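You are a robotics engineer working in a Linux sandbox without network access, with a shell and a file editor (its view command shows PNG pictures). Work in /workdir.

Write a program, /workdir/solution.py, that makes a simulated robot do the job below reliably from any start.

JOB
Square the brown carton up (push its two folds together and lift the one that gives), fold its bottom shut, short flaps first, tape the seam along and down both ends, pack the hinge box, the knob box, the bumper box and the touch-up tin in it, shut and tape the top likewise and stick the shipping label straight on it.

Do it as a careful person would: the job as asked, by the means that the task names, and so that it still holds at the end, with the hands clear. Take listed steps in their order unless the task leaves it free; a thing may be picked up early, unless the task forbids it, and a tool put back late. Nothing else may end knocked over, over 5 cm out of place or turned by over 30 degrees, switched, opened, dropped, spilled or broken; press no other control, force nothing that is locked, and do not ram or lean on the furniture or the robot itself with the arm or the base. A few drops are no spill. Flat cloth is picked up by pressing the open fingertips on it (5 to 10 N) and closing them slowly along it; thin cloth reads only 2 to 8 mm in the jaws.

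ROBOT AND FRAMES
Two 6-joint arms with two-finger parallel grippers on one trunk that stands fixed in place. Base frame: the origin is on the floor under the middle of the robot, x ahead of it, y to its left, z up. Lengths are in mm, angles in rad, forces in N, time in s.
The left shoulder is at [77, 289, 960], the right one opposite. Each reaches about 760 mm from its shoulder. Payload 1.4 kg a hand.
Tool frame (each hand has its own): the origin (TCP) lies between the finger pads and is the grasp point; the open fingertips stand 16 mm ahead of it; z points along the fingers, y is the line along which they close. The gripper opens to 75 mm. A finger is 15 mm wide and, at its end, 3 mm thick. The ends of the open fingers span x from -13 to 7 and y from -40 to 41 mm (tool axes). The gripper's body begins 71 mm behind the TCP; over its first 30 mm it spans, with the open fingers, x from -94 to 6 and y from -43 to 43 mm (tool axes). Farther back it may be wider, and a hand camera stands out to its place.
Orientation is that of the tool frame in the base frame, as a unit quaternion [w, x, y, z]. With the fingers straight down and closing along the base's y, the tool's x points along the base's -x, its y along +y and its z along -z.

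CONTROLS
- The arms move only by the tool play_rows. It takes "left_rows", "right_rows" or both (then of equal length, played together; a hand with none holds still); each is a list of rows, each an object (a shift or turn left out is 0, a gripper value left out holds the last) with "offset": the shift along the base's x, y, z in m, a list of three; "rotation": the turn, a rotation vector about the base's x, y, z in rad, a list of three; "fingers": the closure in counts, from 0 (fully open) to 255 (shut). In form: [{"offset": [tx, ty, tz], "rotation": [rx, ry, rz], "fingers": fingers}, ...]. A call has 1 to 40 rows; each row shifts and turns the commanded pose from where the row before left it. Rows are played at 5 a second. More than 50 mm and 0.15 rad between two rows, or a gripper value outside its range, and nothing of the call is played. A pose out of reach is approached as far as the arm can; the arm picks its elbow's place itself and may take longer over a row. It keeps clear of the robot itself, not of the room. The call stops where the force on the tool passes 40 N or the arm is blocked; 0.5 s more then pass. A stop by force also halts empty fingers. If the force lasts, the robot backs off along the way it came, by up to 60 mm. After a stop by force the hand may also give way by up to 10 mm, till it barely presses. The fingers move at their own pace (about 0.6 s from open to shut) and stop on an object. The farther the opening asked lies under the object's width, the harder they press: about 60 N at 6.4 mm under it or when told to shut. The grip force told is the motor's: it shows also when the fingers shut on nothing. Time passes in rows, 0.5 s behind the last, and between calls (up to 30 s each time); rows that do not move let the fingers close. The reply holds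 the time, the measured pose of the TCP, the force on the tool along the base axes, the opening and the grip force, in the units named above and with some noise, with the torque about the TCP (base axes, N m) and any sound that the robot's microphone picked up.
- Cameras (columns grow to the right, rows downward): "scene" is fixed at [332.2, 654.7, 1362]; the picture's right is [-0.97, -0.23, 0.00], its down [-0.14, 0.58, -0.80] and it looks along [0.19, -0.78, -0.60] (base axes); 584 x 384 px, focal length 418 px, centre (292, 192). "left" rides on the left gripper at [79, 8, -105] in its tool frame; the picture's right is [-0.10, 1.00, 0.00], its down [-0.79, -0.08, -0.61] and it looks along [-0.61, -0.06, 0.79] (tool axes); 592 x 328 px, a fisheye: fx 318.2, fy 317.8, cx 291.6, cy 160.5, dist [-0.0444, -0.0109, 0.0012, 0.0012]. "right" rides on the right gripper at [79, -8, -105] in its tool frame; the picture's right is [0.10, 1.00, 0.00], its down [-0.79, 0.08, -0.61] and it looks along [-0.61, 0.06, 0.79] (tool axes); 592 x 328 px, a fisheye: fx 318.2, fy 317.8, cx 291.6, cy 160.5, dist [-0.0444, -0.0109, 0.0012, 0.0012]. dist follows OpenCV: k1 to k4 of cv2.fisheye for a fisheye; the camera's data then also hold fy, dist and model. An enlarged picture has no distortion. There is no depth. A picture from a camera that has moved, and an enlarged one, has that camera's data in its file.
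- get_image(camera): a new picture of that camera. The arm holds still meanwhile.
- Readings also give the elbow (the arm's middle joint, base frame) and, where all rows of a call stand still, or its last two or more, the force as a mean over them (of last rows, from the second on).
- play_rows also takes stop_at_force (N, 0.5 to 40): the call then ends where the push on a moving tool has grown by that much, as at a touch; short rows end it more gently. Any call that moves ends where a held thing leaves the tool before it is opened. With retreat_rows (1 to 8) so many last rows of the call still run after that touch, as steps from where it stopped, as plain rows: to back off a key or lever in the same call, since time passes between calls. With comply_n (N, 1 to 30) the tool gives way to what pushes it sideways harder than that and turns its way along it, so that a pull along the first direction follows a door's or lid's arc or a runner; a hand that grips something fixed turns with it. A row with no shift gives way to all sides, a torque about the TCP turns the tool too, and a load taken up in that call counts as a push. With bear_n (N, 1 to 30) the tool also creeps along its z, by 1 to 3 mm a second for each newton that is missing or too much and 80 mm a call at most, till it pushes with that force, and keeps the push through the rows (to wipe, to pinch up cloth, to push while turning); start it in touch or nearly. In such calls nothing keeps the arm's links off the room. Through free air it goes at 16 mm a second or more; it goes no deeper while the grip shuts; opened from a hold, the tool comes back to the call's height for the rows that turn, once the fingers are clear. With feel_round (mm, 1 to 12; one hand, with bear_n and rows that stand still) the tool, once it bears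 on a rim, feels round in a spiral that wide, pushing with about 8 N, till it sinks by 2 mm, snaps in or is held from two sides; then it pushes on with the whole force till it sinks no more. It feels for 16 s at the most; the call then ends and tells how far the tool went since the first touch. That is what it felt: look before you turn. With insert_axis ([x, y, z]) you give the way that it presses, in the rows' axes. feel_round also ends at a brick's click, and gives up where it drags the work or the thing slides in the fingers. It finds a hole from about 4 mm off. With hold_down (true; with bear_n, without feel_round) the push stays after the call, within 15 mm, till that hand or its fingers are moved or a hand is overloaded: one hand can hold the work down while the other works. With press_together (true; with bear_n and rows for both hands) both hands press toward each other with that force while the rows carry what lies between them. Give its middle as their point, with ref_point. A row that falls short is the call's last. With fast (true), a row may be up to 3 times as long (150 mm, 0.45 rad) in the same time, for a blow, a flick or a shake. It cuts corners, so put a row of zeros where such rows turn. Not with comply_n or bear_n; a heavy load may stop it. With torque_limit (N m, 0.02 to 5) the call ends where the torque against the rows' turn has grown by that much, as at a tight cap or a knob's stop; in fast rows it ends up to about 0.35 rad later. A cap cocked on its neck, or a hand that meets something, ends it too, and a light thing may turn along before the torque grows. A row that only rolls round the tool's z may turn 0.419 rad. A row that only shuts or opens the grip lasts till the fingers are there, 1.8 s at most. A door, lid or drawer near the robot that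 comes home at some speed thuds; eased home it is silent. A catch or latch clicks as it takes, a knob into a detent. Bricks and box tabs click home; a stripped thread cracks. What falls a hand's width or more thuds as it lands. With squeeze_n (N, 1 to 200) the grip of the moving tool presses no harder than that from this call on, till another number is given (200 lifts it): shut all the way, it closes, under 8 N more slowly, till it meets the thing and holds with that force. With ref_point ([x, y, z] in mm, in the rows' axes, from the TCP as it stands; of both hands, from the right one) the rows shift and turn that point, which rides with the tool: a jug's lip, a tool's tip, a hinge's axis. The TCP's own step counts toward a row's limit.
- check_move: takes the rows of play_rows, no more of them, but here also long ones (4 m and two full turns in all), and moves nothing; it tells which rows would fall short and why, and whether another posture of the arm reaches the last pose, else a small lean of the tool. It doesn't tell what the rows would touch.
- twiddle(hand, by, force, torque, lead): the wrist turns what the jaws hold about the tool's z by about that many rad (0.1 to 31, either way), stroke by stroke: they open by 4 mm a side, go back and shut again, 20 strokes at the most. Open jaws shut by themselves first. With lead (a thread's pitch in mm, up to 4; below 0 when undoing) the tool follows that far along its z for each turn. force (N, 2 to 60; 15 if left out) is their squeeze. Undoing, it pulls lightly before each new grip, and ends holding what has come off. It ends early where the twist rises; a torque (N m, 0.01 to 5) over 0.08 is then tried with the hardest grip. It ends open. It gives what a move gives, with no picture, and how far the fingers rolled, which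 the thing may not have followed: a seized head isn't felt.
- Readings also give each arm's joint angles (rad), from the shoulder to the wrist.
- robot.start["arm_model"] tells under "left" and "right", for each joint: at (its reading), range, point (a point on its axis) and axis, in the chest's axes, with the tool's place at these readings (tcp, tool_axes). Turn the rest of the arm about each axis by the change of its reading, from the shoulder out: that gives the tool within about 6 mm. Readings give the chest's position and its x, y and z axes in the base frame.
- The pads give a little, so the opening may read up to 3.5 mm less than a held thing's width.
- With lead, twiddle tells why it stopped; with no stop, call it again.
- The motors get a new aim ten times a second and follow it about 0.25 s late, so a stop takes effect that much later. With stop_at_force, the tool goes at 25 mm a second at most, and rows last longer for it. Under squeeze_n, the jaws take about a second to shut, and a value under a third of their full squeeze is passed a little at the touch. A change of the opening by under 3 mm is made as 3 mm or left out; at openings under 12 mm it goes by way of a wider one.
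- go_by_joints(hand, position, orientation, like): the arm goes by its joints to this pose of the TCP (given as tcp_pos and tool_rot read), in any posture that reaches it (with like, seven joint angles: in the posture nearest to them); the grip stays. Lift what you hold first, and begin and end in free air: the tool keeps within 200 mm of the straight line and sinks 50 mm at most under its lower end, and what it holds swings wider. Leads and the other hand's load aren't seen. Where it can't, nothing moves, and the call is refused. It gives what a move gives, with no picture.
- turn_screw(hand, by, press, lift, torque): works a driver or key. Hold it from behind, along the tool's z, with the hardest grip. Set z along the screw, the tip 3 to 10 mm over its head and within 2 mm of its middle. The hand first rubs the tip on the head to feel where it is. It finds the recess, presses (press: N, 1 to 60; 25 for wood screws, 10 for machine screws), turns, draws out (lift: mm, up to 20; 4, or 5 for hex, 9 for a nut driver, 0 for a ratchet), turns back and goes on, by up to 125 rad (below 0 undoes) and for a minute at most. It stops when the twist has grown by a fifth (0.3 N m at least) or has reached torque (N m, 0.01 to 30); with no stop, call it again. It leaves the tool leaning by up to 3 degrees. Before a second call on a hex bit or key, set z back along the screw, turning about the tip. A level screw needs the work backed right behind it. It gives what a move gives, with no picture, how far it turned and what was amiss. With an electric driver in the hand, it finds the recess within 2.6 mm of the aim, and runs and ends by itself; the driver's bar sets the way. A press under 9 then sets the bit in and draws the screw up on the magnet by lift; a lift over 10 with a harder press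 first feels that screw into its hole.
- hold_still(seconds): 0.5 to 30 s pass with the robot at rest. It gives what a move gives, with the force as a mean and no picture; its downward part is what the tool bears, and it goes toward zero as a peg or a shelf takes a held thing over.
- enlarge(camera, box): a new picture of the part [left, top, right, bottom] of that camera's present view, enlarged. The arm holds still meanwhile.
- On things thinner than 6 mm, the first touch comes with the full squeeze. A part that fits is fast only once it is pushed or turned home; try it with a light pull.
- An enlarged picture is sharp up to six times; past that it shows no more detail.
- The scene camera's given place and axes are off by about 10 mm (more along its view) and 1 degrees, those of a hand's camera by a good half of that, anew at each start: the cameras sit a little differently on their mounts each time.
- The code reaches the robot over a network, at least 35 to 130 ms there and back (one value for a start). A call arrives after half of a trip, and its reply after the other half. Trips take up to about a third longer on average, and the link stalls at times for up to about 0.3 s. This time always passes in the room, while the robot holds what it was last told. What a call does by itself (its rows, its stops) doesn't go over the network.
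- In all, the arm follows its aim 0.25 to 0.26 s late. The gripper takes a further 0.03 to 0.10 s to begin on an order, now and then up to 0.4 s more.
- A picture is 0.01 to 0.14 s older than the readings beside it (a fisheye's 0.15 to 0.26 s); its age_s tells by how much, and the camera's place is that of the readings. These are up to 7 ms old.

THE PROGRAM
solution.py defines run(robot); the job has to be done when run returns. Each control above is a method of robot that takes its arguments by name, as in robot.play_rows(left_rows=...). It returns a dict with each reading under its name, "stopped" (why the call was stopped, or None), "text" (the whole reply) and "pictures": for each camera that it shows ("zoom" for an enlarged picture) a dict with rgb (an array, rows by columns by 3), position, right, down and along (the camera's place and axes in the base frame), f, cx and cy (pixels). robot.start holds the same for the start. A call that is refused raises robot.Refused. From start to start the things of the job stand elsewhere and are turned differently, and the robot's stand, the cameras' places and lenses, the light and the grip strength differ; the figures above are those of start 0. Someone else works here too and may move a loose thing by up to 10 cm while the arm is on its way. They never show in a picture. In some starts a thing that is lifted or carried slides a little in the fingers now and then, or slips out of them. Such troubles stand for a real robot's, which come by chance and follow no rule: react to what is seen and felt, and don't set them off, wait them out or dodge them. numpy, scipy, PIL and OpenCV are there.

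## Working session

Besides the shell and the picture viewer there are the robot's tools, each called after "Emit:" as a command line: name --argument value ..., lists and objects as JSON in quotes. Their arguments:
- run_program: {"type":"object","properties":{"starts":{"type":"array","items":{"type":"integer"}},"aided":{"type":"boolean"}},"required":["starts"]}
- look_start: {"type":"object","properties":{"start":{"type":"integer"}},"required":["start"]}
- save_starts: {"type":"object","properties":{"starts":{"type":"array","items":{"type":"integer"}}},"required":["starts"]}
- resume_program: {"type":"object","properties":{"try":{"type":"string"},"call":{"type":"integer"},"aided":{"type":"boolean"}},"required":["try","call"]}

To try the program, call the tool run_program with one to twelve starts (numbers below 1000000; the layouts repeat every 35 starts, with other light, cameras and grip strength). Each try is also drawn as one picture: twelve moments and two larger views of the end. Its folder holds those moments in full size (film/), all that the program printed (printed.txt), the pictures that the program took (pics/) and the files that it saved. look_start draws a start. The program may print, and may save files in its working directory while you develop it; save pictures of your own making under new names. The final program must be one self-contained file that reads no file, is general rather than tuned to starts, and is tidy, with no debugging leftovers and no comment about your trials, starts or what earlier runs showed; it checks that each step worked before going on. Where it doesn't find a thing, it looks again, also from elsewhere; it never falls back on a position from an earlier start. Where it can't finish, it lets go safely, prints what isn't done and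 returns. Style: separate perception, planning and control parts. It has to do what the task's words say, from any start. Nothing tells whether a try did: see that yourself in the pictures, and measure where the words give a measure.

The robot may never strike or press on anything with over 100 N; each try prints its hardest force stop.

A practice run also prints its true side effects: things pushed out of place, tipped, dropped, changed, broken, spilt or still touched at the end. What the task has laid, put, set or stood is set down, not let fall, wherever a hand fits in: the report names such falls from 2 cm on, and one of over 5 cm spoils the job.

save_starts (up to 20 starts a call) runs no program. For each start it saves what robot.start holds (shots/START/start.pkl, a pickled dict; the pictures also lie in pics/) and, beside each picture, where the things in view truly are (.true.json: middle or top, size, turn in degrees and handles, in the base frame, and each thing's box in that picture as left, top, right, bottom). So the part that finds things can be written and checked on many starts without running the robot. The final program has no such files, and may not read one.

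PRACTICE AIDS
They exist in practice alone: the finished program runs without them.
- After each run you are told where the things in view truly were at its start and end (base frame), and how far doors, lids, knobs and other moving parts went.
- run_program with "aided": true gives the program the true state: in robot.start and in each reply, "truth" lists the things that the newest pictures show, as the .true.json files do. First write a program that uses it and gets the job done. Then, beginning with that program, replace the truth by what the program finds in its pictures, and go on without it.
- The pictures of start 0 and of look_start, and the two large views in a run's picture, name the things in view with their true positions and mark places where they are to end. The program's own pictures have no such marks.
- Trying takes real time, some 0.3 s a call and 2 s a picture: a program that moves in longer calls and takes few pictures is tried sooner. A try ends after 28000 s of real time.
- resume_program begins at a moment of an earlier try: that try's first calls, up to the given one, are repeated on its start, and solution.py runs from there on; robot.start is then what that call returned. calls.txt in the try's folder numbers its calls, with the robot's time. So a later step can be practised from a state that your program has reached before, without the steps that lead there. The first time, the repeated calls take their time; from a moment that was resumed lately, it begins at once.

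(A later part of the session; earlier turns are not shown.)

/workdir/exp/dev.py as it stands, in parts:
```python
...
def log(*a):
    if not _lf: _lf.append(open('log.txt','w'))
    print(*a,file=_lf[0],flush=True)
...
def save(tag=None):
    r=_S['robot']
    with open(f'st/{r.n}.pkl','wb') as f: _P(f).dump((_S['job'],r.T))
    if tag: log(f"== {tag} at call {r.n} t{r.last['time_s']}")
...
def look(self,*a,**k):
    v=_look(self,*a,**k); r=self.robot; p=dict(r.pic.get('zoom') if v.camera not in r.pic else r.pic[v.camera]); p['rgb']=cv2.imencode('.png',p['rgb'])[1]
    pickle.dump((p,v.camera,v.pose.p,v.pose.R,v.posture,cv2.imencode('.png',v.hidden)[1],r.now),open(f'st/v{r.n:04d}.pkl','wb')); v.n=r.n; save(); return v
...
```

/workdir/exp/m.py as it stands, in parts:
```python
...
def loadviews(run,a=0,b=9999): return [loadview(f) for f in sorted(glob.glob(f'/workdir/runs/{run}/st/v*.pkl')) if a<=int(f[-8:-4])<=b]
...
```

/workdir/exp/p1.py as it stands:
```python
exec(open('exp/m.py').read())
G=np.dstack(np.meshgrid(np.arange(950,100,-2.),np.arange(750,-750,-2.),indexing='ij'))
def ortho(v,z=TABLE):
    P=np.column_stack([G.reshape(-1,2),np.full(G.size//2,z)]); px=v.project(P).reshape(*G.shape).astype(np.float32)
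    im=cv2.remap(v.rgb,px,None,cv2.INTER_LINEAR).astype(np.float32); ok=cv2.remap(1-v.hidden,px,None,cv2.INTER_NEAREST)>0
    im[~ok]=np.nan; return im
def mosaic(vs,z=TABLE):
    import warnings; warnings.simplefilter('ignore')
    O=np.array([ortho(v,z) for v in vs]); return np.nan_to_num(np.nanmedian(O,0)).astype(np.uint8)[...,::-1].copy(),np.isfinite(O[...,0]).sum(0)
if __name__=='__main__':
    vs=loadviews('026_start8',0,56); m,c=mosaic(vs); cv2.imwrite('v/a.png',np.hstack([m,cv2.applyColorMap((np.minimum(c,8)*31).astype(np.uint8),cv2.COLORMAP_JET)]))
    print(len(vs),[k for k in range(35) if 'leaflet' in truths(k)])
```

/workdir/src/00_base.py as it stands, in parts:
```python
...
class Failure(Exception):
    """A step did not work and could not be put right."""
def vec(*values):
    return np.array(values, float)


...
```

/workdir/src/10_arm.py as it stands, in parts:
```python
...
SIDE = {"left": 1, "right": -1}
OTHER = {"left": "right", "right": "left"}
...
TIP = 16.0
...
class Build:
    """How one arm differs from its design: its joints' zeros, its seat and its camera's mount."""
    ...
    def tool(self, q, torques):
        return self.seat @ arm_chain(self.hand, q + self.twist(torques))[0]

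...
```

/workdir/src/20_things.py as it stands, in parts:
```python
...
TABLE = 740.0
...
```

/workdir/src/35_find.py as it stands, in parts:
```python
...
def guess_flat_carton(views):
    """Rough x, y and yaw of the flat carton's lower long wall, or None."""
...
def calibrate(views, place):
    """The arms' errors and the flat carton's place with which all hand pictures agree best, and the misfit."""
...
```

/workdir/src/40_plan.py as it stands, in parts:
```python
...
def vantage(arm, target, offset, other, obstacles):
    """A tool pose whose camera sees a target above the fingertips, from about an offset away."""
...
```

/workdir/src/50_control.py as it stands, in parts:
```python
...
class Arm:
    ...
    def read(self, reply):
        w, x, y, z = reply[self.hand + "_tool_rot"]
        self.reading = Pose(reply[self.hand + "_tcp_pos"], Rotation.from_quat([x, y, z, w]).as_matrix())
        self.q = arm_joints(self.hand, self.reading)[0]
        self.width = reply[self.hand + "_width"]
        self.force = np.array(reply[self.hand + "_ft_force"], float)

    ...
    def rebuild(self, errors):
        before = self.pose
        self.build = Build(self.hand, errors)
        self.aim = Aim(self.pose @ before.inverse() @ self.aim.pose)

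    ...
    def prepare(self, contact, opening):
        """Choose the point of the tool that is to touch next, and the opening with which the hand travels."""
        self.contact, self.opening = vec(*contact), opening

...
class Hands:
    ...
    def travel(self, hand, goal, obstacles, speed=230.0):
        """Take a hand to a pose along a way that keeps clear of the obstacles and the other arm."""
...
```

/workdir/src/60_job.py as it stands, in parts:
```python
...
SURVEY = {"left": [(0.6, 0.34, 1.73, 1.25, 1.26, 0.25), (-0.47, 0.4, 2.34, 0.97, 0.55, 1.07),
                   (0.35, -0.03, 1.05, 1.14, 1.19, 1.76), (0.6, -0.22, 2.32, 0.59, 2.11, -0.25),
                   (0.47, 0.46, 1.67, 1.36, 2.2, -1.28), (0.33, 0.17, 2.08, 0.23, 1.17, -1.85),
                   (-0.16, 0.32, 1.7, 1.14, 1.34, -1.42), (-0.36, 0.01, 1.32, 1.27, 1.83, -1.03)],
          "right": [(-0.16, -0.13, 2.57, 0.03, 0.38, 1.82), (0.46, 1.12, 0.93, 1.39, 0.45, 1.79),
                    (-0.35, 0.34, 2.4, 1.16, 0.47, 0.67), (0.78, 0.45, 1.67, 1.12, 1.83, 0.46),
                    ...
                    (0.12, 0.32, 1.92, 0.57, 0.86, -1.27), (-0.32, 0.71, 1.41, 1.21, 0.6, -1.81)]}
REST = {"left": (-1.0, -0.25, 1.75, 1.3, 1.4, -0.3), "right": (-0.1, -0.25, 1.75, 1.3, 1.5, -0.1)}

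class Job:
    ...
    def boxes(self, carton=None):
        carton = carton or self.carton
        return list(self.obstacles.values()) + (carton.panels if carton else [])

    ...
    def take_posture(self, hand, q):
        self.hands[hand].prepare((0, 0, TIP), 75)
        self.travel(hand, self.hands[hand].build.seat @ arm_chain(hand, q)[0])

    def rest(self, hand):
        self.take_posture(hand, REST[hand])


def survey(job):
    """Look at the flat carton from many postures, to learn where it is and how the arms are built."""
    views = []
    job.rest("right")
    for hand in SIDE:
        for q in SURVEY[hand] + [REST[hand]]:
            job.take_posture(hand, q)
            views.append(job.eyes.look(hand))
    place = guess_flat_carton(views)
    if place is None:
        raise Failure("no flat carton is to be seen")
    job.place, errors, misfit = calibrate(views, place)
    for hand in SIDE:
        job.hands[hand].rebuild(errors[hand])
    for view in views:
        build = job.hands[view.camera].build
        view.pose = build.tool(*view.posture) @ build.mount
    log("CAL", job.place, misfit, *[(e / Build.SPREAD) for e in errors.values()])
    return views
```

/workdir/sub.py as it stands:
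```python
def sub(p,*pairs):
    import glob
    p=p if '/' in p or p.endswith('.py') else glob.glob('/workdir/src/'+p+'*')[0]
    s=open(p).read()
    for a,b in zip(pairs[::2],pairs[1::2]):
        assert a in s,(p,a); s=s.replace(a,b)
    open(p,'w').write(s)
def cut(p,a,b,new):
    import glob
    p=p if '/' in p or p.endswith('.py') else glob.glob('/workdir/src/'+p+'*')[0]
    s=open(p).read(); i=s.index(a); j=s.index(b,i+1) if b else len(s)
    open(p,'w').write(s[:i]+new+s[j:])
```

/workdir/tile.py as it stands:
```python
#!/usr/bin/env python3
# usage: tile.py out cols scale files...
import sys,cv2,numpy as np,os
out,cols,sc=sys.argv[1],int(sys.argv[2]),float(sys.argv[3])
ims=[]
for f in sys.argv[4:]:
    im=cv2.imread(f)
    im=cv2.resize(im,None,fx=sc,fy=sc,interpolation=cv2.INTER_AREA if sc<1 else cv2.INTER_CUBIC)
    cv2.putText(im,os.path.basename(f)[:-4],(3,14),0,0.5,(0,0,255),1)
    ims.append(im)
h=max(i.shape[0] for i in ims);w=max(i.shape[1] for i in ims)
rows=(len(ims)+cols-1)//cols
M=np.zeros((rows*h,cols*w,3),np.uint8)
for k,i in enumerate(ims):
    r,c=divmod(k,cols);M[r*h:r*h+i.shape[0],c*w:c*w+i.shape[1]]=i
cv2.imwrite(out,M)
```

View /workdir/v/a.png

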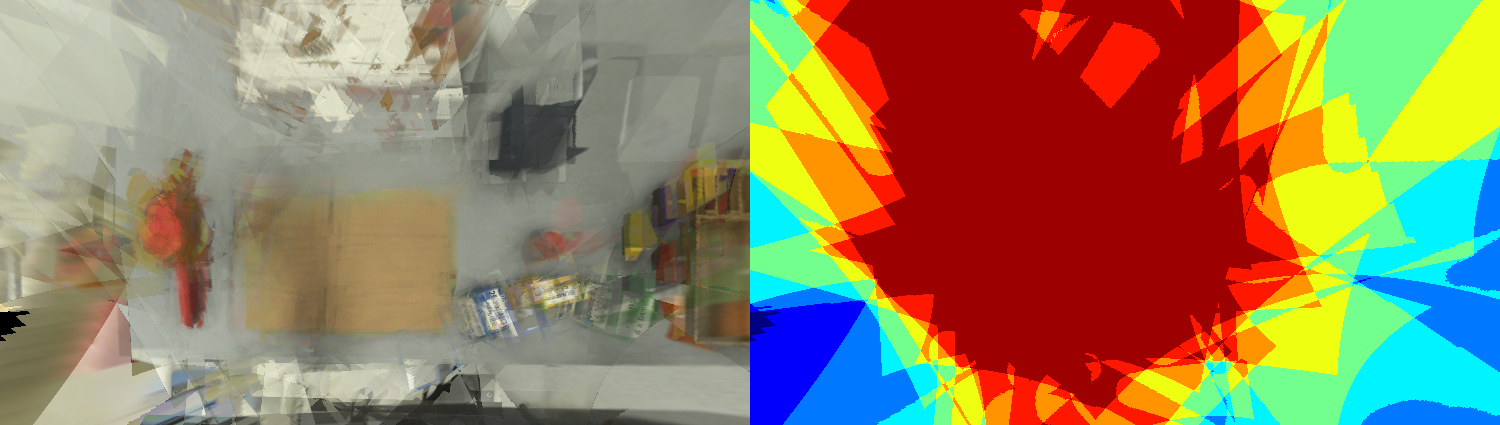

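```bash
cd /workdir && python3 - <<'E'
from sub import *
cut('60','def survey(job)',None,'''def survey(job):
    """Look at the table from many postures, to learn where the flat carton is and how the arms are built."""
    views = []
    job.rest("right")
    for hand in SIDE:
        for q in SURVEY[hand]:
            job.take_posture(hand, q)
            views.append(job.eyes.look(hand))
        views += [job.look_at(hand, vec(x, y, TABLE), offset) for x, y, offset in OVERVIEW[hand]]
        job.rest(hand)
        views.append(job.eyes.look(hand))
    scene = job.eyes.look("scene")
    place = guess_flat_carton(views)
    if place is None:
        raise Failure("no flat carton is to be seen")
    job.place, errors, misfit = calibrate(views, place)
    for hand in SIDE:
        job.hands[hand].rebuild(errors[hand])
    for view in views:
        build = job.hands[view.camera].build
        view.pose = build.tool(*view.posture) @ build.mount
    log("CAL", job.place, misfit, *[(e / Build.SPREAD) for e in errors.values()])
    return views
''')
sub('60','''REST = {''','''OVERVIEW = {"left": [(400, 450, (-10, 0, 380)), (640, 150, (-220, 50, 380))],
            "right": [(570, -170, (-150, -30, 370)), (600, -400, (-110, 20, 370)), (370, -450, (-10, 20, 380))]}
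REST = {''','''    def rest(self, hand):''','''    def look_at(self, hand, target, offset):
        """A hand's picture of a target, taken from about an offset away."""
        arm = self.hands[hand]
        arm.prepare((0, 0, TIP), 75)
        self.travel(hand, vantage(arm, target, vec(*offset), self.hands[OTHER[hand]].spheres, self.boxes()))
        return self.eyes.look(hand)

    def rest(self, hand):''')
E
cat > exp/e40.py <<'E'
def main(robot,job,H):
    survey(job); save('survey')
E
./mk e40
```

```text
GAPS {} GUARD {}
dry ok, rows 383
```

Emit:
run_program --starts '[4,12,14,17,22,24,26,28,29,30]' --aided true

```text
start 4: the program ran to its end; ended at 118 s after 72 calls; force stops 0; side effects: none; picture: runs/066_start4/film.png
truly, at the start (base frame, mm): brown carton middle [436.0, 286.0, 742.0], turned -91.0 degrees; hinge box middle [661.0, 69.0, 762.0], turned 80.0 degrees; brown carton inside top [391.0, 286.0, 828.0], turned -91.0 degrees; knob box middle [325.0, -275.0, 765.0], turned -120.0 degrees; bumper box middle [569.0, -33.0, 754.0], turned 172.0 degrees; touch-up tin middle [426.0, -254.0, 758.0], turned 24.0 degrees; shipping label middle [664.0, -146.0, 815.0], turned -101.0 degrees; orange profile block middle [320.0, -458.0, 761.0], turned -90.0 degrees; green profile block middle [370.0, -400.0, 761.0], turned -90.0 degrees; brown carton back bottom flap middle [339.0, 117.0, 752.0], turned to 0.0 degrees (shut 90.0, open 0.0); brown carton front bottom flap middle [342.0, 287.0, 742.0], turned to 0.0 degrees (shut 90.0, open 0.0); brown carton back wall middle [433.0, 116.0, 752.0], turned to 178.0 degrees (shut 90.0, open 0.0); brown carton right bottom flap middle [343.0, 82.0, 745.0], turned to -0.0 degrees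 (shut 90.0, open 0.0); brown carton left bottom flap middle [347.0, 322.0, 749.0], turned to 0.0 degrees (shut 90.0, open 0.0); red profile block middle [430.0, -458.0, 761.0], turned -90.0 degrees; brown carton right wall middle [433.0, 80.0, 745.0], turned to 2.0 degrees (shut 90.0, open 0.0)
truly, at the end (base frame, mm): brown carton middle [436.0, 286.0, 742.0], turned -91.0 degrees; hinge box middle [661.0, 69.0, 762.0], turned 80.0 degrees; brown carton inside top [391.0, 286.0, 828.0], turned -91.0 degrees; knob box middle [325.0, -275.0, 765.0], turned -120.0 degrees; bumper box middle [569.0, -33.0, 754.0], turned 172.0 degrees; touch-up tin middle [426.0, -254.0, 758.0], turned 24.0 degrees; shipping label middle [664.0, -146.0, 815.0], turned -101.0 degrees; green profile block middle [370.0, -400.0, 761.0], turned -90.0 degrees; orange profile block middle [320.0, -458.0, 761.0], turned -90.0 degrees; red profile block middle [430.0, -458.0, 761.0], turned -90.0 degrees; yellow profile block middle [490.0, -400.0, 761.0], turned -90.0 degrees; brown carton left bottom flap middle [347.0, 322.0, 749.0], turned to 0.0 degrees (shut 90.0, open 0.0); purple profile block middle [540.0, -458.0, 761.0], turned -90.0 degrees; brown carton front bottom flap middle [342.0, 287.0, 742.0], turned to 0.0 degrees (shut 90.0, open 0.0); red tape gun middle [466.0, 502.0, 769.0], turned 5.0 degrees; brown carton left wall middle [437.0, 321.0, 749.0], turned to 2.0 degrees (shut 90.0, open 0.0)
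truly, parts that move: brown carton back bottom flap turns from 90 (shut) to 0 (open) degrees: 0 at the start, 0 to 0 on the way, 0 at the end; brown carton front bottom flap turns from 90 (shut) to 0 (open) degrees: 0 at the start, 0 to 0 on the way, 0 at the end; brown carton back wall turns from 90 (shut) to 0 (open) degrees: 178 at the start, 178 to 178 on the way, 178 at the end; brown carton right bottom flap turns from 90 (shut) to 0 (open) degrees: -0 at the start, -0 to -0 on the way, -0 at the end; brown carton left bottom flap turns from 90 (shut) to 0 (open) degrees: 0 at the start, 0 to 0 on the way, 0 at the end; brown carton right wall turns from 90 (shut) to 0 (open) degrees: 2 at the start, 2 to 2 on the way, 2 at the end; brown carton left wall turns from 90 (shut) to 0 (open) degrees: 2 at the start, 2 to 2 on the way, 2 at the end; brown carton back top flap turns from 90 (shut) to 0 (open) degrees: 0 at the start, 0 to 0 on the way, 0 at the end

start 12: the program ran to its end; ended at 118 s after 72 calls; force stops 0; side effects: none; picture: runs/066_start12/film.png
truly, at the start (base frame, mm): hinge box middle [384.0, -140.0, 762.0], turned 46.0 degrees; brown carton inside top [330.0, 205.0, 828.0], turned -90.0 degrees; knob box middle [246.0, -306.0, 765.0], turned 170.0 degrees; bumper box middle [578.0, -13.0, 754.0], turned -106.0 degrees; touch-up tin middle [439.0, -305.0, 758.0], turned -91.0 degrees; shipping label middle [565.0, -210.0, 815.0], turned -90.0 degrees; brown carton back bottom flap middle [281.0, 35.0, 752.0], turned to 0.0 degrees (shut 90.0, open 0.0); brown carton front bottom flap middle [281.0, 205.0, 742.0], turned to 0.0 degrees (shut 90.0, open 0.0); brown carton back wall middle [375.0, 35.0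, 752.0], turned to 178.0 degrees (shut 90.0, open 0.0); brown carton left bottom flap middle [285.0, 240.0, 749.0], turned to 0.0 degrees (shut 90.0, open 0.0); brown carton left wall middle [375.0, 240.0, 749.0], turned to 2.0 degrees (shut 90.0, open 0.0); brown carton back top flap middle [469.0, 35.0, 752.0], turned to 0.0 degrees (shut 90.0, open 0.0); brown carton front top flap middle [469.0, 205.0, 742.0], turned to 0.0 degrees (shut 90.0, open 0.0); brown carton left top flap middle [465.0, 240.0, 749.0], turned to 0.0 degrees (shut 90.0, open 0.0); label feeder middle [591.0, -210.0, 777.0], turned -90.0 degrees; red tape gun middle [394.0, 452.0, 769.0], turned 5.0 degrees
truly, at the end (base frame, mm): brown carton middle [375.0, 205.0, 742.0], turned -90.0 degrees; hinge box middle [384.0, -140.0, 762.0], turned 46.0 degrees; brown carton inside top [330.0, 205.0, 828.0], turned -90.0 degrees; knob box middle [246.0, -306.0, 765.0], turned 170.0 degrees; bumper box middle [578.0, -13.0, 754.0], turned -106.0 degrees; touch-up tin middle [439.0, -305.0, 758.0], turned -91.0 degrees; shipping label middle [565.0, -210.0, 815.0], turned -90.0 degrees; green profile block middle [320.0, -450.0, 761.0], turned -90.0 degrees; orange profile block middle [270.0, -508.0, 761.0], turned -90.0 degrees; yellow profile block middle [440.0, -450.0, 761.0], turned -90.0 degrees; red profile block middle [380.0, -508.0, 761.0], turned -90.0 degrees; red tape gun middle [394.0, 452.0, 769.0], turned 5.0 degrees; purple profile block middle [490.0, -508.0, 761.0], turned -90.0 degrees; label feeder middle [591.0, -210.0, 777.0], turned -90.0 degrees; brown carton left bottom flap middle [285.0, 240.0, 749.0], turned to 0.0 degrees (shut 90.0, open 0.0); brown carton right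 bottom flap middle [285.0, 0.0, 745.0], turned to -0.0 degrees (shut 90.0, open 0.0)
truly, parts that move: brown carton back bottom flap turns from 90 (shut) to 0 (open) degrees: 0 at the start, 0 to 0 on the way, 0 at the end; brown carton front bottom flap turns from 90 (shut) to 0 (open) degrees: 0 at the start, 0 to 0 on the way, 0 at the end; brown carton back wall turns from 90 (shut) to 0 (open) degrees: 178 at the start, 178 to 178 on the way, 178 at the end; brown carton left bottom flap turns from 90 (shut) to 0 (open) degrees: 0 at the start, 0 to 0 on the way, 0 at the end; brown carton left wall turns from 90 (shut) to 0 (open) degrees: 2 at the start, 2 to 2 on the way, 2 at the end; brown carton back top flap turns from 90 (shut) to 0 (open) degrees: 0 at the start, 0 to 0 on the way, 0 at the end; brown carton front top flap turns from 90 (shut) to 0 (open) degrees: 0 at the start, 0 to 0 on the way, 0 at the end; brown carton left top flap turns from 90 (shut) to 0 (open) degrees: 0 at the start, 0 to 0 on the way, 0 at the end

start 14: the program ran to its end; ended at 122 s after 72 calls; force stops 0; side effects: none; picture: runs/066_start14/film.png
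truly, at the start (base frame, mm): brown carton middle [525.0, 105.0, 742.0], turned -90.0 degrees; hinge box middle [575.0, -438.0, 762.0], turned -21.0 degrees; brown carton inside top [480.0, 105.0, 828.0], turned -90.0 degrees; knob box middle [442.0, -261.0, 765.0], turned 44.0 degrees; bumper box middle [561.0, -321.0, 754.0], turned -11.0 degrees; touch-up tin middle [714.0, -90.0, 758.0], turned -74.0 degrees; shipping label middle [715.0, -310.0, 815.0], turned -90.0 degrees; brown carton right bottom flap middle [435.0, -100.0, 745.0], turned to -0.0 degrees (shut 90.0, open 0.0); brown carton front bottom flap middle [431.0, 105.0, 742.0], turned to 0.0 degrees (shut 90.0, open 0.0); brown carton back bottom flap middle [431.0, -65.0, 752.0], turned to 0.0 degrees (shut 90.0, open 0.0); brown carton left bottom flap middle [435.0, 140.0, 749.0], turned to 0.0 degrees (shut 90.0, open 0.0); brown carton back wall middle [525.0, -65.0, 752.0], turned to 178.0 degrees (shut 90.0, open 0.0); brown carton left wall middle [525.0, 140.0, 749.0], turned to 2.0 degrees (shut 90.0, open 0.0); brown carton back top flap middle [619.0, -65.0, 752.0], turned to 0.0 degrees (shut 90.0, open 0.0); green profile block middle [470.0, -550.0, 761.0], turned -90.0 degrees; brown carton left top flap middle [615.0, 140.0, 749.0], turned to 0.0 degrees (shut 90.0, open 0.0)
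truly, at the end (base frame, mm): brown carton middle [525.0, 105.0, 742.0], turned -90.0 degrees; hinge box middle [575.0, -438.0, 762.0], turned -21.0 degrees; brown carton inside top [480.0, 105.0, 828.0], turned -90.0 degrees; knob box middle [442.0, -261.0, 765.0], turned 44.0 degrees; bumper box middle [561.0, -321.0, 754.0], turned -11.0 degrees; touch-up tin middle [714.0, -90.0, 758.0], turned -74.0 degrees; shipping label middle [715.0, -310.0, 815.0], turned -90.0 degrees; brown carton right bottom flap middle [435.0, -100.0, 745.0], turned to -0.0 degrees (shut 90.0, open 0.0); brown carton back bottom flap middle [431.0, -65.0, 752.0], turned to 0.0 degrees (shut 90.0, open 0.0); green profile block middle [470.0, -550.0, 761.0], turned -90.0 degrees; orange profile block middle [420.0, -608.0, 761.0], turned -90.0 degrees
truly, parts that move: brown carton right bottom flap turns from 90 (shut) to 0 (open) degrees: -0 at the start, -0 to -0 on the way, -0 at the end; brown carton front bottom flap turns from 90 (shut) to 0 (open) degrees: 0 at the start, 0 to 0 on the way, 0 at the end; brown carton back bottom flap turns from 90 (shut) to 0 (open) degrees: 0 at the start, 0 to 0 on the way, 0 at the end; brown carton left bottom flap turns from 90 (shut) to 0 (open) degrees: 0 at the start, 0 to 0 on the way, 0 at the end; brown carton back wall turns from 90 (shut) to 0 (open) degrees: 178 at the start, 178 to 178 on the way, 178 at the end; brown carton left wall turns from 90 (shut) to 0 (open) degrees: 2 at the start, 2 to 2 on the way, 2 at the end; brown carton back top flap turns from 90 (shut) to 0 (open) degrees: 0 at the start, 0 to 0 on the way, 0 at the end; brown carton left top flap turns from 90 (shut) to 0 (open) degrees: 0 at the start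, 0 to 0 on the way, 0 at the end

start 17: the program ran to its end; ended at 120 s after 72 calls; force stops 0; side effects: none; picture: runs/066_start17/film.png
truly, at the start (base frame, mm): brown carton middle [456.0, 155.0, 742.0], turned -89.0 degrees; hinge box middle [476.0, -197.0, 762.0], turned -139.0 degrees; brown carton inside top [412.0, 154.0, 828.0], turned -89.0 degrees; knob box middle [567.0, -355.0, 765.0], turned 106.0 degrees; bumper box middle [702.0, -87.0, 754.0], turned -73.0 degrees; touch-up tin middle [372.0, -322.0, 758.0], turned -172.0 degrees; shipping label middle [665.0, -210.0, 815.0], turned -90.0 degrees; orange profile block middle [370.0, -508.0, 761.0], turned -90.0 degrees; green profile block middle [420.0, -450.0, 761.0], turned -90.0 degrees; brown carton front bottom flap middle [363.0, 153.0, 742.0], turned to 0.0 degrees (shut 90.0, open 0.0); brown carton back bottom flap middle [366.0, -17.0, 752.0], turned to 0.0 degrees (shut 90.0, open 0.0); brown carton left bottom flap middle [366.0, 188.0, 749.0], turned to 0.0 degrees (shut 90.0, open 0.0); red profile block middle [480.0, -508.0, 761.0], turned -90.0 degrees; brown carton right bottom flap middle [371.0, -52.0, 745.0], turned to -0.0 degrees (shut 90.0, open 0.0); brown carton back wall middle [460.0, -15.0, 752.0], turned to 178.0 degrees (shut 90.0, open 0.0); brown carton left wall middle [456.0, 190.0, 749.0], turned to 2.0 degrees (shut 90.0, open 0.0)
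truly, at the end (base frame, mm): brown carton middle [456.0, 155.0, 742.0], turned -89.0 degrees; hinge box middle [476.0, -197.0, 762.0], turned -139.0 degrees; brown carton inside top [412.0, 154.0, 828.0], turned -89.0 degrees; knob box middle [567.0, -355.0, 765.0], turned 106.0 degrees; bumper box middle [702.0, -87.0, 754.0], turned -73.0 degrees; touch-up tin middle [372.0, -322.0, 758.0], turned -172.0 degrees; shipping label middle [665.0, -210.0, 815.0], turned -90.0 degrees; green profile block middle [420.0, -450.0, 761.0], turned -90.0 degrees; orange profile block middle [370.0, -508.0, 761.0], turned -90.0 degrees; red profile block middle [480.0, -508.0, 761.0], turned -90.0 degrees; yellow profile block middle [540.0, -450.0, 761.0], turned -90.0 degrees; brown carton right bottom flap middle [371.0, -52.0, 745.0], turned to -0.0 degrees (shut 90.0, open 0.0); brown carton back bottom flap middle [366.0, -17.0, 752.0], turned to 0.0 degrees (shut 90.0, open 0.0); brown carton right wall middle [461.0, -50.0, 745.0], turned to 2.0 degrees (shut 90.0, open 0.0)
truly, parts that move: brown carton front bottom flap turns from 90 (shut) to 0 (open) degrees: 0 at the start, 0 to 0 on the way, 0 at the end; brown carton back bottom flap turns from 90 (shut) to 0 (open) degrees: 0 at the start, 0 to 0 on the way, 0 at the end; brown carton left bottom flap turns from 90 (shut) to 0 (open) degrees: 0 at the start, 0 to 0 on the way, 0 at the end; brown carton right bottom flap turns from 90 (shut) to 0 (open) degrees: -0 at the start, -0 to -0 on the way, -0 at the end; brown carton back wall turns from 90 (shut) to 0 (open) degrees: 178 at the start, 178 to 178 on the way, 178 at the end; brown carton left wall turns from 90 (shut) to 0 (open) degrees: 2 at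 the start, 2 to 2 on the way, 2 at the end; brown carton right wall turns from 90 (shut) to 0 (open) degrees: 2 at the start, 2 to 2 on the way, 2 at the end; brown carton left top flap turns from 90 (shut) to 0 (open) degrees: 0 at the start, 0 to 0 on the way, 0 at the end

start 22: the program ran to its end; ended at 118 s after 72 calls; force stops 0; side effects: none; picture: runs/066_start22/film.png
truly, at the start (base frame, mm): hinge box middle [423.0, -132.0, 762.0], turned 36.0 degrees; brown carton inside top [451.0, 304.0, 828.0], turned -92.0 degrees; knob box middle [522.0, -55.0, 765.0], turned 100.0 degrees; bumper box middle [737.0, -73.0, 754.0], turned -17.0 degrees; touch-up tin middle [513.0, -281.0, 758.0], turned -50.0 degrees; shipping label middle [660.0, -196.0, 815.0], turned -114.0 degrees; orange profile block middle [420.0, -458.0, 761.0], turned -90.0 degrees; green profile block middle [470.0, -400.0, 761.0], turned -90.0 degrees; brown carton back bottom flap middle [394.0, 136.0, 752.0], turned to 0.0 degrees (shut 90.0, open 0.0); brown carton right bottom flap middle [397.0, 101.0, 745.0], turned to -0.0 degrees (shut 90.0, open 0.0); brown carton front bottom flap middle [402.0, 306.0, 742.0], turned to 0.0 degrees (shut 90.0, open 0.0); red profile block middle [530.0, -458.0, 761.0], turned -90.0 degrees; brown carton back wall middle [488.0, 132.0, 752.0], turned to 178.0 degrees (shut 90.0, open 0.0); brown carton left bottom flap middle [407.0, 341.0, 749.0], turned to 0.0 degrees (shut 90.0, open 0.0); brown carton right wall middle [487.0, 97.0, 745.0], turned to 2.0 degrees (shut 90.0, open 0.0); yellow profile block middle [590.0, -400.0, 761.0], turned -90.0 degrees
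truly, at the end (base frame, mm): hinge box middle [423.0, -132.0, 762.0], turned 36.0 degrees; brown carton inside top [451.0, 304.0, 828.0], turned -92.0 degrees; knob box middle [522.0, -55.0, 765.0], turned 100.0 degrees; bumper box middle [737.0, -73.0, 754.0], turned -17.0 degrees; touch-up tin middle [513.0, -281.0, 758.0], turned -50.0 degrees; shipping label middle [660.0, -196.0, 815.0], turned -114.0 degrees; orange profile block middle [420.0, -458.0, 761.0], turned -90.0 degrees; green profile block middle [470.0, -400.0, 761.0], turned -90.0 degrees; brown carton left bottom flap middle [407.0, 341.0, 749.0], turned to 0.0 degrees (shut 90.0, open 0.0); red profile block middle [530.0, -458.0, 761.0], turned -90.0 degrees; brown carton front bottom flap middle [402.0, 306.0, 742.0], turned to 0.0 degrees (shut 90.0, open 0.0); yellow profile block middle [590.0, -400.0, 761.0], turned -90.0 degrees
truly, parts that move: brown carton back bottom flap turns from 90 (shut) to 0 (open) degrees: 0 at the start, 0 to 0 on the way, 0 at the end; brown carton right bottom flap turns from 90 (shut) to 0 (open) degrees: -0 at the start, -0 to -0 on the way, -0 at the end; brown carton front bottom flap turns from 90 (shut) to 0 (open) degrees: 0 at the start, 0 to 0 on the way, 0 at the end; brown carton back wall turns from 90 (shut) to 0 (open) degrees: 178 at the start, 178 to 178 on the way, 178 at the end; brown carton left bottom flap turns from 90 (shut) to 0 (open) degrees: 0 at the start, 0 to 0 on the way, 0 at the end; brown carton right wall turns from 90 (shut) to 0 (open) degrees: 2 at the start, 2 to 2 on the way, 2 at the end; brown carton left wall turns from 90 (shut) to 0 (open) degrees: 2 at the start, 2 to 2 on the way, 2 at the end; brown carton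 back top flap turns from 90 (shut) to 0 (open) degrees: 0 at the start, 0 to 0 on the way, 0 at the end

start 24: the program ran to its end; ended at 119 s after 72 calls; force stops 0; side effects: none; picture: runs/066_start24/film.png
truly, at the start (base frame, mm): brown carton middle [508.0, 333.0, 742.0], turned -101.0 degrees; hinge box middle [492.0, -31.0, 762.0], turned 58.0 degrees; brown carton inside top [464.0, 342.0, 828.0], turned -101.0 degrees; knob box middle [416.0, -205.0, 765.0], turned -93.0 degrees; bumper box middle [583.0, -232.0, 754.0], turned -72.0 degrees; touch-up tin middle [607.0, -121.0, 758.0], turned 93.0 degrees; shipping label middle [756.0, -130.0, 815.0], turned -112.0 degrees; brown carton back bottom flap middle [384.0, 184.0, 752.0], turned to 0.0 degrees (shut 90.0, open 0.0); brown carton right bottom flap middle [381.0, 148.0, 745.0], turned to -0.0 degrees (shut 90.0, open 0.0); orange profile block middle [420.0, -408.0, 761.0], turned -90.0 degrees; brown carton back wall middle [476.0, 166.0, 752.0], turned to 178.0 degrees (shut 90.0, open 0.0); green profile block middle [470.0, -350.0, 761.0], turned -90.0 degrees; brown carton front bottom flap middle [415.0, 351.0, 742.0], turned to 0.0 degrees (shut 90.0, open 0.0); brown carton right wall middle [470.0, 132.0, 745.0], turned to 2.0 degrees (shut 90.0, open 0.0); brown carton left bottom flap middle [426.0, 384.0, 749.0], turned to 0.0 degrees (shut 90.0, open 0.0); red profile block middle [530.0, -408.0, 761.0], turned -90.0 degrees
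truly, at the end (base frame, mm): brown carton middle [508.0, 333.0, 742.0], turned -101.0 degrees; hinge box middle [492.0, -31.0, 762.0], turned 58.0 degrees; brown carton inside top [464.0, 342.0, 828.0], turned -101.0 degrees; knob box middle [416.0, -205.0, 765.0], turned -93.0 degrees; bumper box middle [583.0, -232.0, 754.0], turned -72.0 degrees; touch-up tin middle [607.0, -121.0, 758.0], turned 93.0 degrees; shipping label middle [756.0, -130.0, 815.0], turned -112.0 degrees; orange profile block middle [420.0, -408.0, 761.0], turned -90.0 degrees; green profile block middle [470.0, -350.0, 761.0], turned -90.0 degrees; red profile block middle [530.0, -408.0, 761.0], turned -90.0 degrees; brown carton left bottom flap middle [426.0, 384.0, 749.0], turned to 0.0 degrees (shut 90.0, open 0.0); brown carton front bottom flap middle [415.0, 351.0, 742.0], turned to 0.0 degrees (shut 90.0, open 0.0); yellow profile block middle [590.0, -350.0, 761.0], turned -90.0 degrees
truly, parts that move: brown carton back bottom flap turns from 90 (shut) to 0 (open) degrees: 0 at the start, 0 to 0 on the way, 0 at the end; brown carton right bottom flap turns from 90 (shut) to 0 (open) degrees: -0 at the start, -0 to -0 on the way, -0 at the end; brown carton back wall turns from 90 (shut) to 0 (open) degrees: 178 at the start, 178 to 178 on the way, 178 at the end; brown carton front bottom flap turns from 90 (shut) to 0 (open) degrees: 0 at the start, 0 to 0 on the way, 0 at the end; brown carton right wall turns from 90 (shut) to 0 (open) degrees: 2 at the start, 2 to 2 on the way, 2 at the end; brown carton left bottom flap turns from 90 (shut) to 0 (open) degrees: 0 at the start, 0 to 0 on the way, 0 at the end; brown carton left wall turns from 90 (shut) to 0 (open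) degrees: 2 at the start, 2 to 2 on the way, 2 at the end; brown carton back top flap turns from 90 (shut) to 0 (open) degrees: 0 at the start, 0 to 0 on the way, 0 at the end

start 26: the program ran to its end; ended at 123 s after 72 calls; force stops 0; side effects: none; picture: runs/066_start26/film.png
truly, at the start (base frame, mm): hinge box middle [475.0, -230.0, 762.0], turned 84.0 degrees; brown carton inside top [295.0, 49.0, 828.0], turned -100.0 degrees; knob box middle [270.0, -336.0, 765.0], turned -23.0 degrees; bumper box middle [269.0, -457.0, 754.0], turned 55.0 degrees; touch-up tin middle [589.0, -216.0, 758.0], turned -132.0 degrees; shipping label middle [481.0, -411.0, 815.0], turned -62.0 degrees; brown carton front bottom flap middle [246.0, 57.0, 742.0], turned to 0.0 degrees (shut 90.0, open 0.0); brown carton left bottom flap middle [256.0, 91.0, 749.0], turned to 0.0 degrees (shut 90.0, open 0.0); brown carton left wall middle [345.0, 75.0, 749.0], turned to 2.0 degrees (shut 90.0, open 0.0); brown carton back bottom flap middle [216.0, -110.0, 752.0], turned to 0.0 degrees (shut 90.0, open 0.0); brown carton back wall middle [308.0, -127.0, 752.0], turned to 178.0 degrees (shut 90.0, open 0.0); brown carton right top flap middle [390.0, -177.0, 745.0], turned to -0.0 degrees (shut 90.0, open 0.0); brown carton right wall middle [302.0, -161.0, 745.0], turned to 2.0 degrees (shut 90.0, open 0.0); label feeder middle [503.0, -399.0, 777.0], turned -62.0 degrees; brown carton front top flap middle [431.0, 24.0, 742.0], turned to 0.0 degrees (shut 90.0, open 0.0); brown carton right bottom flap middle [213.0, -145.0, 745.0], turned to -0.0 degrees (shut 90.0, open 0.0)
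truly, at the end (base frame, mm): brown carton middle [339.0, 41.0, 742.0], turned -100.0 degrees; hinge box middle [475.0, -230.0, 762.0], turned 84.0 degrees; brown carton inside top [295.0, 49.0, 828.0], turned -100.0 degrees; knob box middle [270.0, -336.0, 765.0], turned -23.0 degrees; bumper box middle [269.0, -457.0, 754.0], turned 55.0 degrees; touch-up tin middle [589.0, -216.0, 758.0], turned -132.0 degrees; shipping label middle [481.0, -411.0, 815.0], turned -62.0 degrees; brown carton right wall middle [302.0, -161.0, 745.0], turned to 2.0 degrees (shut 90.0, open 0.0); brown carton right top flap middle [390.0, -177.0, 745.0], turned to -0.0 degrees (shut 90.0, open 0.0); brown carton back wall middle [308.0, -127.0, 752.0], turned to 178.0 degrees (shut 90.0, open 0.0); label feeder middle [503.0, -399.0, 777.0], turned -62.0 degrees; brown carton right bottom flap middle [213.0, -145.0, 745.0], turned to -0.0 degrees (shut 90.0, open 0.0); brown carton back top flap middle [400.0, -143.0, 752.0], turned to 0.0 degrees (shut 90.0, open 0.0); brown carton back bottom flap middle [216.0, -110.0, 752.0], turned to 0.0 degrees (shut 90.0, open 0.0); green profile block middle [320.0, -550.0, 761.0], turned -90.0 degrees; red tape gun middle [378.0, 322.0, 769.0], turned 1.0 degrees
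truly, parts that move: brown carton front bottom flap turns from 90 (shut) to 0 (open) degrees: 0 at the start, 0 to 0 on the way, 0 at the end; brown carton left bottom flap turns from 90 (shut) to 0 (open) degrees: 0 at the start, 0 to 0 on the way, 0 at the end; brown carton left wall turns from 90 (shut) to 0 (open) degrees: 2 at the start, 2 to 2 on the way, 2 at the end; brown carton back bottom flap turns from 90 (shut) to 0 (open) degrees: 0 at the start, 0 to 0 on the way, 0 at the end; brown carton back wall turns from 90 (shut) to 0 (open) degrees: 178 at the start, 178 to 178 on the way, 178 at the end; brown carton right top flap turns from 90 (shut) to 0 (open) degrees: -0 at the start, -0 to -0 on the way, -0 at the end; brown carton right wall turns from 90 (shut) to 0 (open) degrees: 2 at the start, 2 to 2 on the way, 2 at the end; brown carton front top flap turns from 90 (shut) to 0 (open) degrees: 0 at the start, 0 to 0 on the way, 0 at the end

start 28: the program ran to its end; ended at 118 s after 72 calls; force stops 0; side effects: none; picture: runs/066_start28/film.png
truly, at the start (base frame, mm): brown carton middle [502.0, 199.0, 742.0], turned -72.0 degrees; hinge box middle [601.0, -407.0, 762.0], turned 10.0 degrees; brown carton inside top [460.0, 185.0, 828.0], turned -72.0 degrees; knob box middle [575.0, -127.0, 765.0], turned 0.0 degrees; bumper box middle [569.0, -233.0, 754.0], turned -24.0 degrees; touch-up tin middle [494.0, -345.0, 758.0], turned -119.0 degrees; shipping label middle [775.0, -266.0, 815.0], turned -99.0 degrees; brown carton front bottom flap middle [413.0, 170.0, 742.0], turned to 0.0 degrees (shut 90.0, open 0.0); brown carton left bottom flap middle [406.0, 205.0, 749.0], turned to 0.0 degrees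 (shut 90.0, open 0.0); brown carton back bottom flap middle [465.0, 9.0, 752.0], turned to 0.0 degrees (shut 90.0, open 0.0); brown carton right bottom flap middle [480.0, -24.0, 745.0], turned to -0.0 degrees (shut 90.0, open 0.0); brown carton left wall middle [491.0, 233.0, 749.0], turned to 2.0 degrees (shut 90.0, open 0.0); brown carton back wall middle [554.0, 37.0, 752.0], turned to 178.0 degrees (shut 90.0, open 0.0); orange profile block middle [470.0, -558.0, 761.0], turned -90.0 degrees; green profile block middle [520.0, -500.0, 761.0], turned -90.0 degrees; brown carton left top flap middle [577.0, 260.0, 749.0], turned to 0.0 degrees (shut 90.0, open 0.0)
truly, at the end (base frame, mm): brown carton middle [502.0, 199.0, 742.0], turned -72.0 degrees; hinge box middle [601.0, -407.0, 762.0], turned 10.0 degrees; brown carton inside top [460.0, 185.0, 828.0], turned -72.0 degrees; knob box middle [575.0, -127.0, 765.0], turned 0.0 degrees; bumper box middle [569.0, -233.0, 754.0], turned -24.0 degrees; touch-up tin middle [494.0, -345.0, 758.0], turned -119.0 degrees; shipping label middle [775.0, -266.0, 815.0], turned -99.0 degrees; green profile block middle [520.0, -500.0, 761.0], turned -90.0 degrees; orange profile block middle [470.0, -558.0, 761.0], turned -90.0 degrees
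truly, parts that move: brown carton front bottom flap turns from 90 (shut) to 0 (open) degrees: 0 at the start, 0 to 0 on the way, 0 at the end; brown carton left bottom flap turns from 90 (shut) to 0 (open) degrees: 0 at the start, 0 to 0 on the way, 0 at the end; brown carton back bottom flap turns from 90 (shut) to 0 (open) degrees: 0 at the start, 0 to 0 on the way, 0 at the end; brown carton right bottom flap turns from 90 (shut) to 0 (open) degrees: -0 at the start, -0 to -0 on the way, -0 at the end; brown carton left wall turns from 90 (shut) to 0 (open) degrees: 2 at the start, 2 to 2 on the way, 2 at the end; brown carton back wall turns from 90 (shut) to 0 (open) degrees: 178 at the start, 178 to 178 on the way, 178 at the end; brown carton left top flap turns from 90 (shut) to 0 (open) degrees: 0 at the start, 0 to 0 on the way, 0 at the end; brown carton front top flap turns from 90 (shut) to 0 (open) degrees: 0 at the start, 0 to 0 on the way, 0 at the end

start 29: the program ran to its end; ended at 118 s after 72 calls; force stops 0; side effects: none; picture: runs/066_start29/film.png
truly, at the start (base frame, mm): brown carton middle [333.0, 79.0, 742.0], turned 5.0 degrees; hinge box middle [403.0, -323.0, 762.0], turned 72.0 degrees; brown carton inside top [337.0, 34.0, 828.0], turned 5.0 degrees; knob box middle [277.0, -330.0, 765.0], turned -132.0 degrees; bumper box middle [605.0, -409.0, 754.0], turned 2.0 degrees; touch-up tin middle [419.0, -182.0, 758.0], turned -169.0 degrees; shipping label middle [521.0, -299.0, 815.0], turned -70.0 degrees; brown carton left wall middle [298.0, 76.0, 749.0], turned to 2.0 degrees (shut 90.0, open 0.0); brown carton left bottom flap middle [306.0, -14.0, 749.0], turned to 0.0 degrees (shut 90.0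, open 0.0); brown carton left top flap middle [291.0, 165.0, 749.0], turned to 0.0 degrees (shut 90.0, open 0.0); brown carton front bottom flap middle [341.0, -15.0, 742.0], turned to 0.0 degrees (shut 90.0, open 0.0); brown carton front top flap middle [325.0, 172.0, 742.0], turned to 0.0 degrees (shut 90.0, open 0.0); brown carton back wall middle [503.0, 93.0, 752.0], turned to 178.0 degrees (shut 90.0, open 0.0); brown carton back bottom flap middle [511.0, 0.0, 752.0], turned to 0.0 degrees (shut 90.0, open 0.0); brown carton back top flap middle [494.0, 187.0, 752.0], turned to 0.0 degrees (shut 90.0, open 0.0); label feeder middle [546.0, -290.0, 777.0], turned -70.0 degrees
truly, at the end (base frame, mm): brown carton middle [333.0, 79.0, 742.0], turned 5.0 degrees; hinge box middle [403.0, -323.0, 762.0], turned 72.0 degrees; brown carton inside top [337.0, 34.0, 828.0], turned 5.0 degrees; knob box middle [277.0, -330.0, 765.0], turned -132.0 degrees; bumper box middle [605.0, -409.0, 754.0], turned 2.0 degrees; touch-up tin middle [419.0, -182.0, 758.0], turned -169.0 degrees; shipping label middle [521.0, -299.0, 815.0], turned -70.0 degrees; green profile block middle [320.0, -550.0, 761.0], turned -90.0 degrees; red tape gun middle [386.0, 358.0, 769.0], turned 3.0 degrees; label feeder middle [546.0, -290.0, 777.0], turned -70.0 degrees; yellow profile block middle [440.0, -550.0, 761.0], turned -90.0 degrees; orange profile block middle [270.0, -608.0, 761.0], turned -90.0 degrees; red profile block middle [380.0, -608.0, 761.0], turned -90.0 degrees; brown carton left bottom flap middle [306.0, -14.0, 749.0], turned to 0.0 degrees (shut 90.0, open 0.0); brown carton front bottom flap middle [341.0, -15.0, 742.0], turned to 0.0 degrees (shut 90.0, open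 0.0)
truly, parts that move: brown carton left wall turns from 90 (shut) to 0 (open) degrees: 2 at the start, 2 to 2 on the way, 2 at the end; brown carton left bottom flap turns from 90 (shut) to 0 (open) degrees: 0 at the start, 0 to 0 on the way, 0 at the end; brown carton left top flap turns from 90 (shut) to 0 (open) degrees: 0 at the start, 0 to 0 on the way, 0 at the end; brown carton front bottom flap turns from 90 (shut) to 0 (open) degrees: 0 at the start, 0 to 0 on the way, 0 at the end; brown carton front top flap turns from 90 (shut) to 0 (open) degrees: 0 at the start, 0 to 0 on the way, 0 at the end; brown carton back wall turns from 90 (shut) to 0 (open) degrees: 178 at the start, 178 to 178 on the way, 178 at the end; brown carton back bottom flap turns from 90 (shut) to 0 (open) degrees: 0 at the start, 0 to 0 on the way, 0 at the end; brown carton back top flap turns from 90 (shut) to 0 (open) degrees: 0 at the start, 0 to 0 on the way, 0 at the end

start 30: the program ran to its end; ended at 120 s after 72 calls; force stops 0; side effects: none; picture: runs/066_start30/film.png
truly, at the start (base frame, mm): brown carton middle [305.0, 67.0, 742.0], turned -73.0 degrees; hinge box middle [405.0, -286.0, 762.0], turned -78.0 degrees; brown carton inside top [262.0, 53.0, 828.0], turned -73.0 degrees; knob box middle [298.0, -416.0, 765.0], turned -33.0 degrees; bumper box middle [601.0, -123.0, 754.0], turned -134.0 degrees; touch-up tin middle [396.0, -403.0, 758.0], turned -66.0 degrees; shipping label middle [521.0, -417.0, 815.0], turned -56.0 degrees; brown carton left wall middle [294.0, 100.0, 749.0], turned to 2.0 degrees (shut 90.0, open 0.0); brown carton left bottom flap middle [208.0, 73.0, 749.0], turned to 0.0 degrees (shut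 90.0, open 0.0); brown carton front bottom flap middle [215.0, 39.0, 742.0], turned to 0.0 degrees (shut 90.0, open 0.0); green profile block middle [320.0, -550.0, 761.0], turned -90.0 degrees; label feeder middle [543.0, -402.0, 777.0], turned -56.0 degrees; brown carton left top flap middle [380.0, 127.0, 749.0], turned to 0.0 degrees (shut 90.0, open 0.0); brown carton front top flap middle [394.0, 95.0, 742.0], turned to 0.0 degrees (shut 90.0, open 0.0); yellow profile block middle [440.0, -550.0, 761.0], turned -90.0 degrees; brown carton back wall middle [355.0, -95.0, 752.0], turned to 178.0 degrees (shut 90.0, open 0.0)
truly, at the end (base frame, mm): brown carton middle [305.0, 67.0, 742.0], turned -73.0 degrees; hinge box middle [405.0, -286.0, 762.0], turned -78.0 degrees; brown carton inside top [262.0, 53.0, 828.0], turned -73.0 degrees; knob box middle [298.0, -416.0, 765.0], turned -33.0 degrees; bumper box middle [601.0, -123.0, 754.0], turned -134.0 degrees; touch-up tin middle [396.0, -403.0, 758.0], turned -66.0 degrees; shipping label middle [521.0, -417.0, 815.0], turned -56.0 degrees; brown carton back bottom flap middle [266.0, -123.0, 752.0], turned to 0.0 degrees (shut 90.0, open 0.0); red tape gun middle [398.0, 342.0, 769.0], turned 5.0 degrees; green profile block middle [320.0, -550.0, 761.0], turned -90.0 degrees; brown carton back wall middle [355.0, -95.0, 752.0], turned to 178.0 degrees (shut 90.0, open 0.0); label feeder middle [543.0, -402.0, 777.0], turned -56.0 degrees; yellow profile block middle [440.0, -550.0, 761.0], turned -90.0 degrees; orange profile block middle [270.0, -608.0, 761.0], turned -90.0 degrees; brown carton back top flap middle [445.0, -67.0, 752.0], turned to 0.0 degrees (shut 90.0, open 0.0); red profile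 block middle [380.0, -608.0, 761.0], turned -90.0 degrees
truly, parts that move: brown carton left wall turns from 90 (shut) to 0 (open) degrees: 2 at the start, 2 to 2 on the way, 2 at the end; brown carton left bottom flap turns from 90 (shut) to 0 (open) degrees: 0 at the start, 0 to 0 on the way, 0 at the end; brown carton front bottom flap turns from 90 (shut) to 0 (open) degrees: 0 at the start, 0 to 0 on the way, 0 at the end; brown carton left top flap turns from 90 (shut) to 0 (open) degrees: 0 at the start, 0 to 0 on the way, 0 at the end; brown carton front top flap turns from 90 (shut) to 0 (open) degrees: 0 at the start, 0 to 0 on the way, 0 at the end; brown carton back wall turns from 90 (shut) to 0 (open) degrees: 178 at the start, 178 to 178 on the way, 178 at the end; brown carton back bottom flap turns from 90 (shut) to 0 (open) degrees: 0 at the start, 0 to 0 on the way, 0 at the end; brown carton back top flap turns from 90 (shut) to 0 (open) degrees: 0 at the start, 0 to 0 on the way, 0 at the end
```

```bash
cd /workdir; for d in runs/066*; do echo $d $(grep -E 'CAL|STOP|TEXT|ERR|==|Fail' $d/log.txt | cut -c1-50); done; cat > exp/p2.py <<'E'
__name__='x'
exec(open('exp/p1.py').read())
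for d in sorted(glob.glob('runs/066_*')):
    vs=loadviews(d[5:]); cv2.imwrite(f'v/m{int(d[14:]):02d}.png',mosaic(vs)[0])
E
rm -f v/m*.png; python3 exp/p2.py; ./tile.py v/a.png 3 0.65 v/m??.png
```

```text
runs/066_start12 CAL [388.4 201.1 -90.7] 0.7463751551555386 [ 0.6 == survey at call 72 t117.5
runs/066_start14 CAL [519.4 99.2 -90.6] 0.8126421381139846 [ 0.4 == survey at call 72 t122.0
runs/066_start17 CAL [456.3 157.6 -88.6] 0.715929275316214 [ 0.4 0 == survey at call 72 t119.9
runs/066_start22 CAL [497.7 301.1 -92.4] 0.77289212573758 [-0.5 0. == survey at call 72 t118.1
runs/066_start24 CAL [ 503.7 335. -100.9] 0.6873499260223571 [ 0. == survey at call 72 t118.7
runs/066_start26 CAL [337.5 43.6 -99.7] 0.6559849764952718 [-0.8 == survey at call 72 t122.4
runs/066_start28 CAL [509.5 194.9 -72.6] 0.7892909850048931 [ 0.7 == survey at call 72 t118.2
runs/066_start29 CAL [324.3 76.8 4.7] 0.5498073614735351 [ 0.3 == survey at call 72 t117.4
runs/066_start30 CAL [301.1 72.2 -72.2] 0.8294165546932758 [-0.8 == survey at call 72 t119.7
runs/066_start4 CAL [441.1 283.2 -91.3] 0.5508193592786097 [ 1.1 == survey at call 72 t118.0
```

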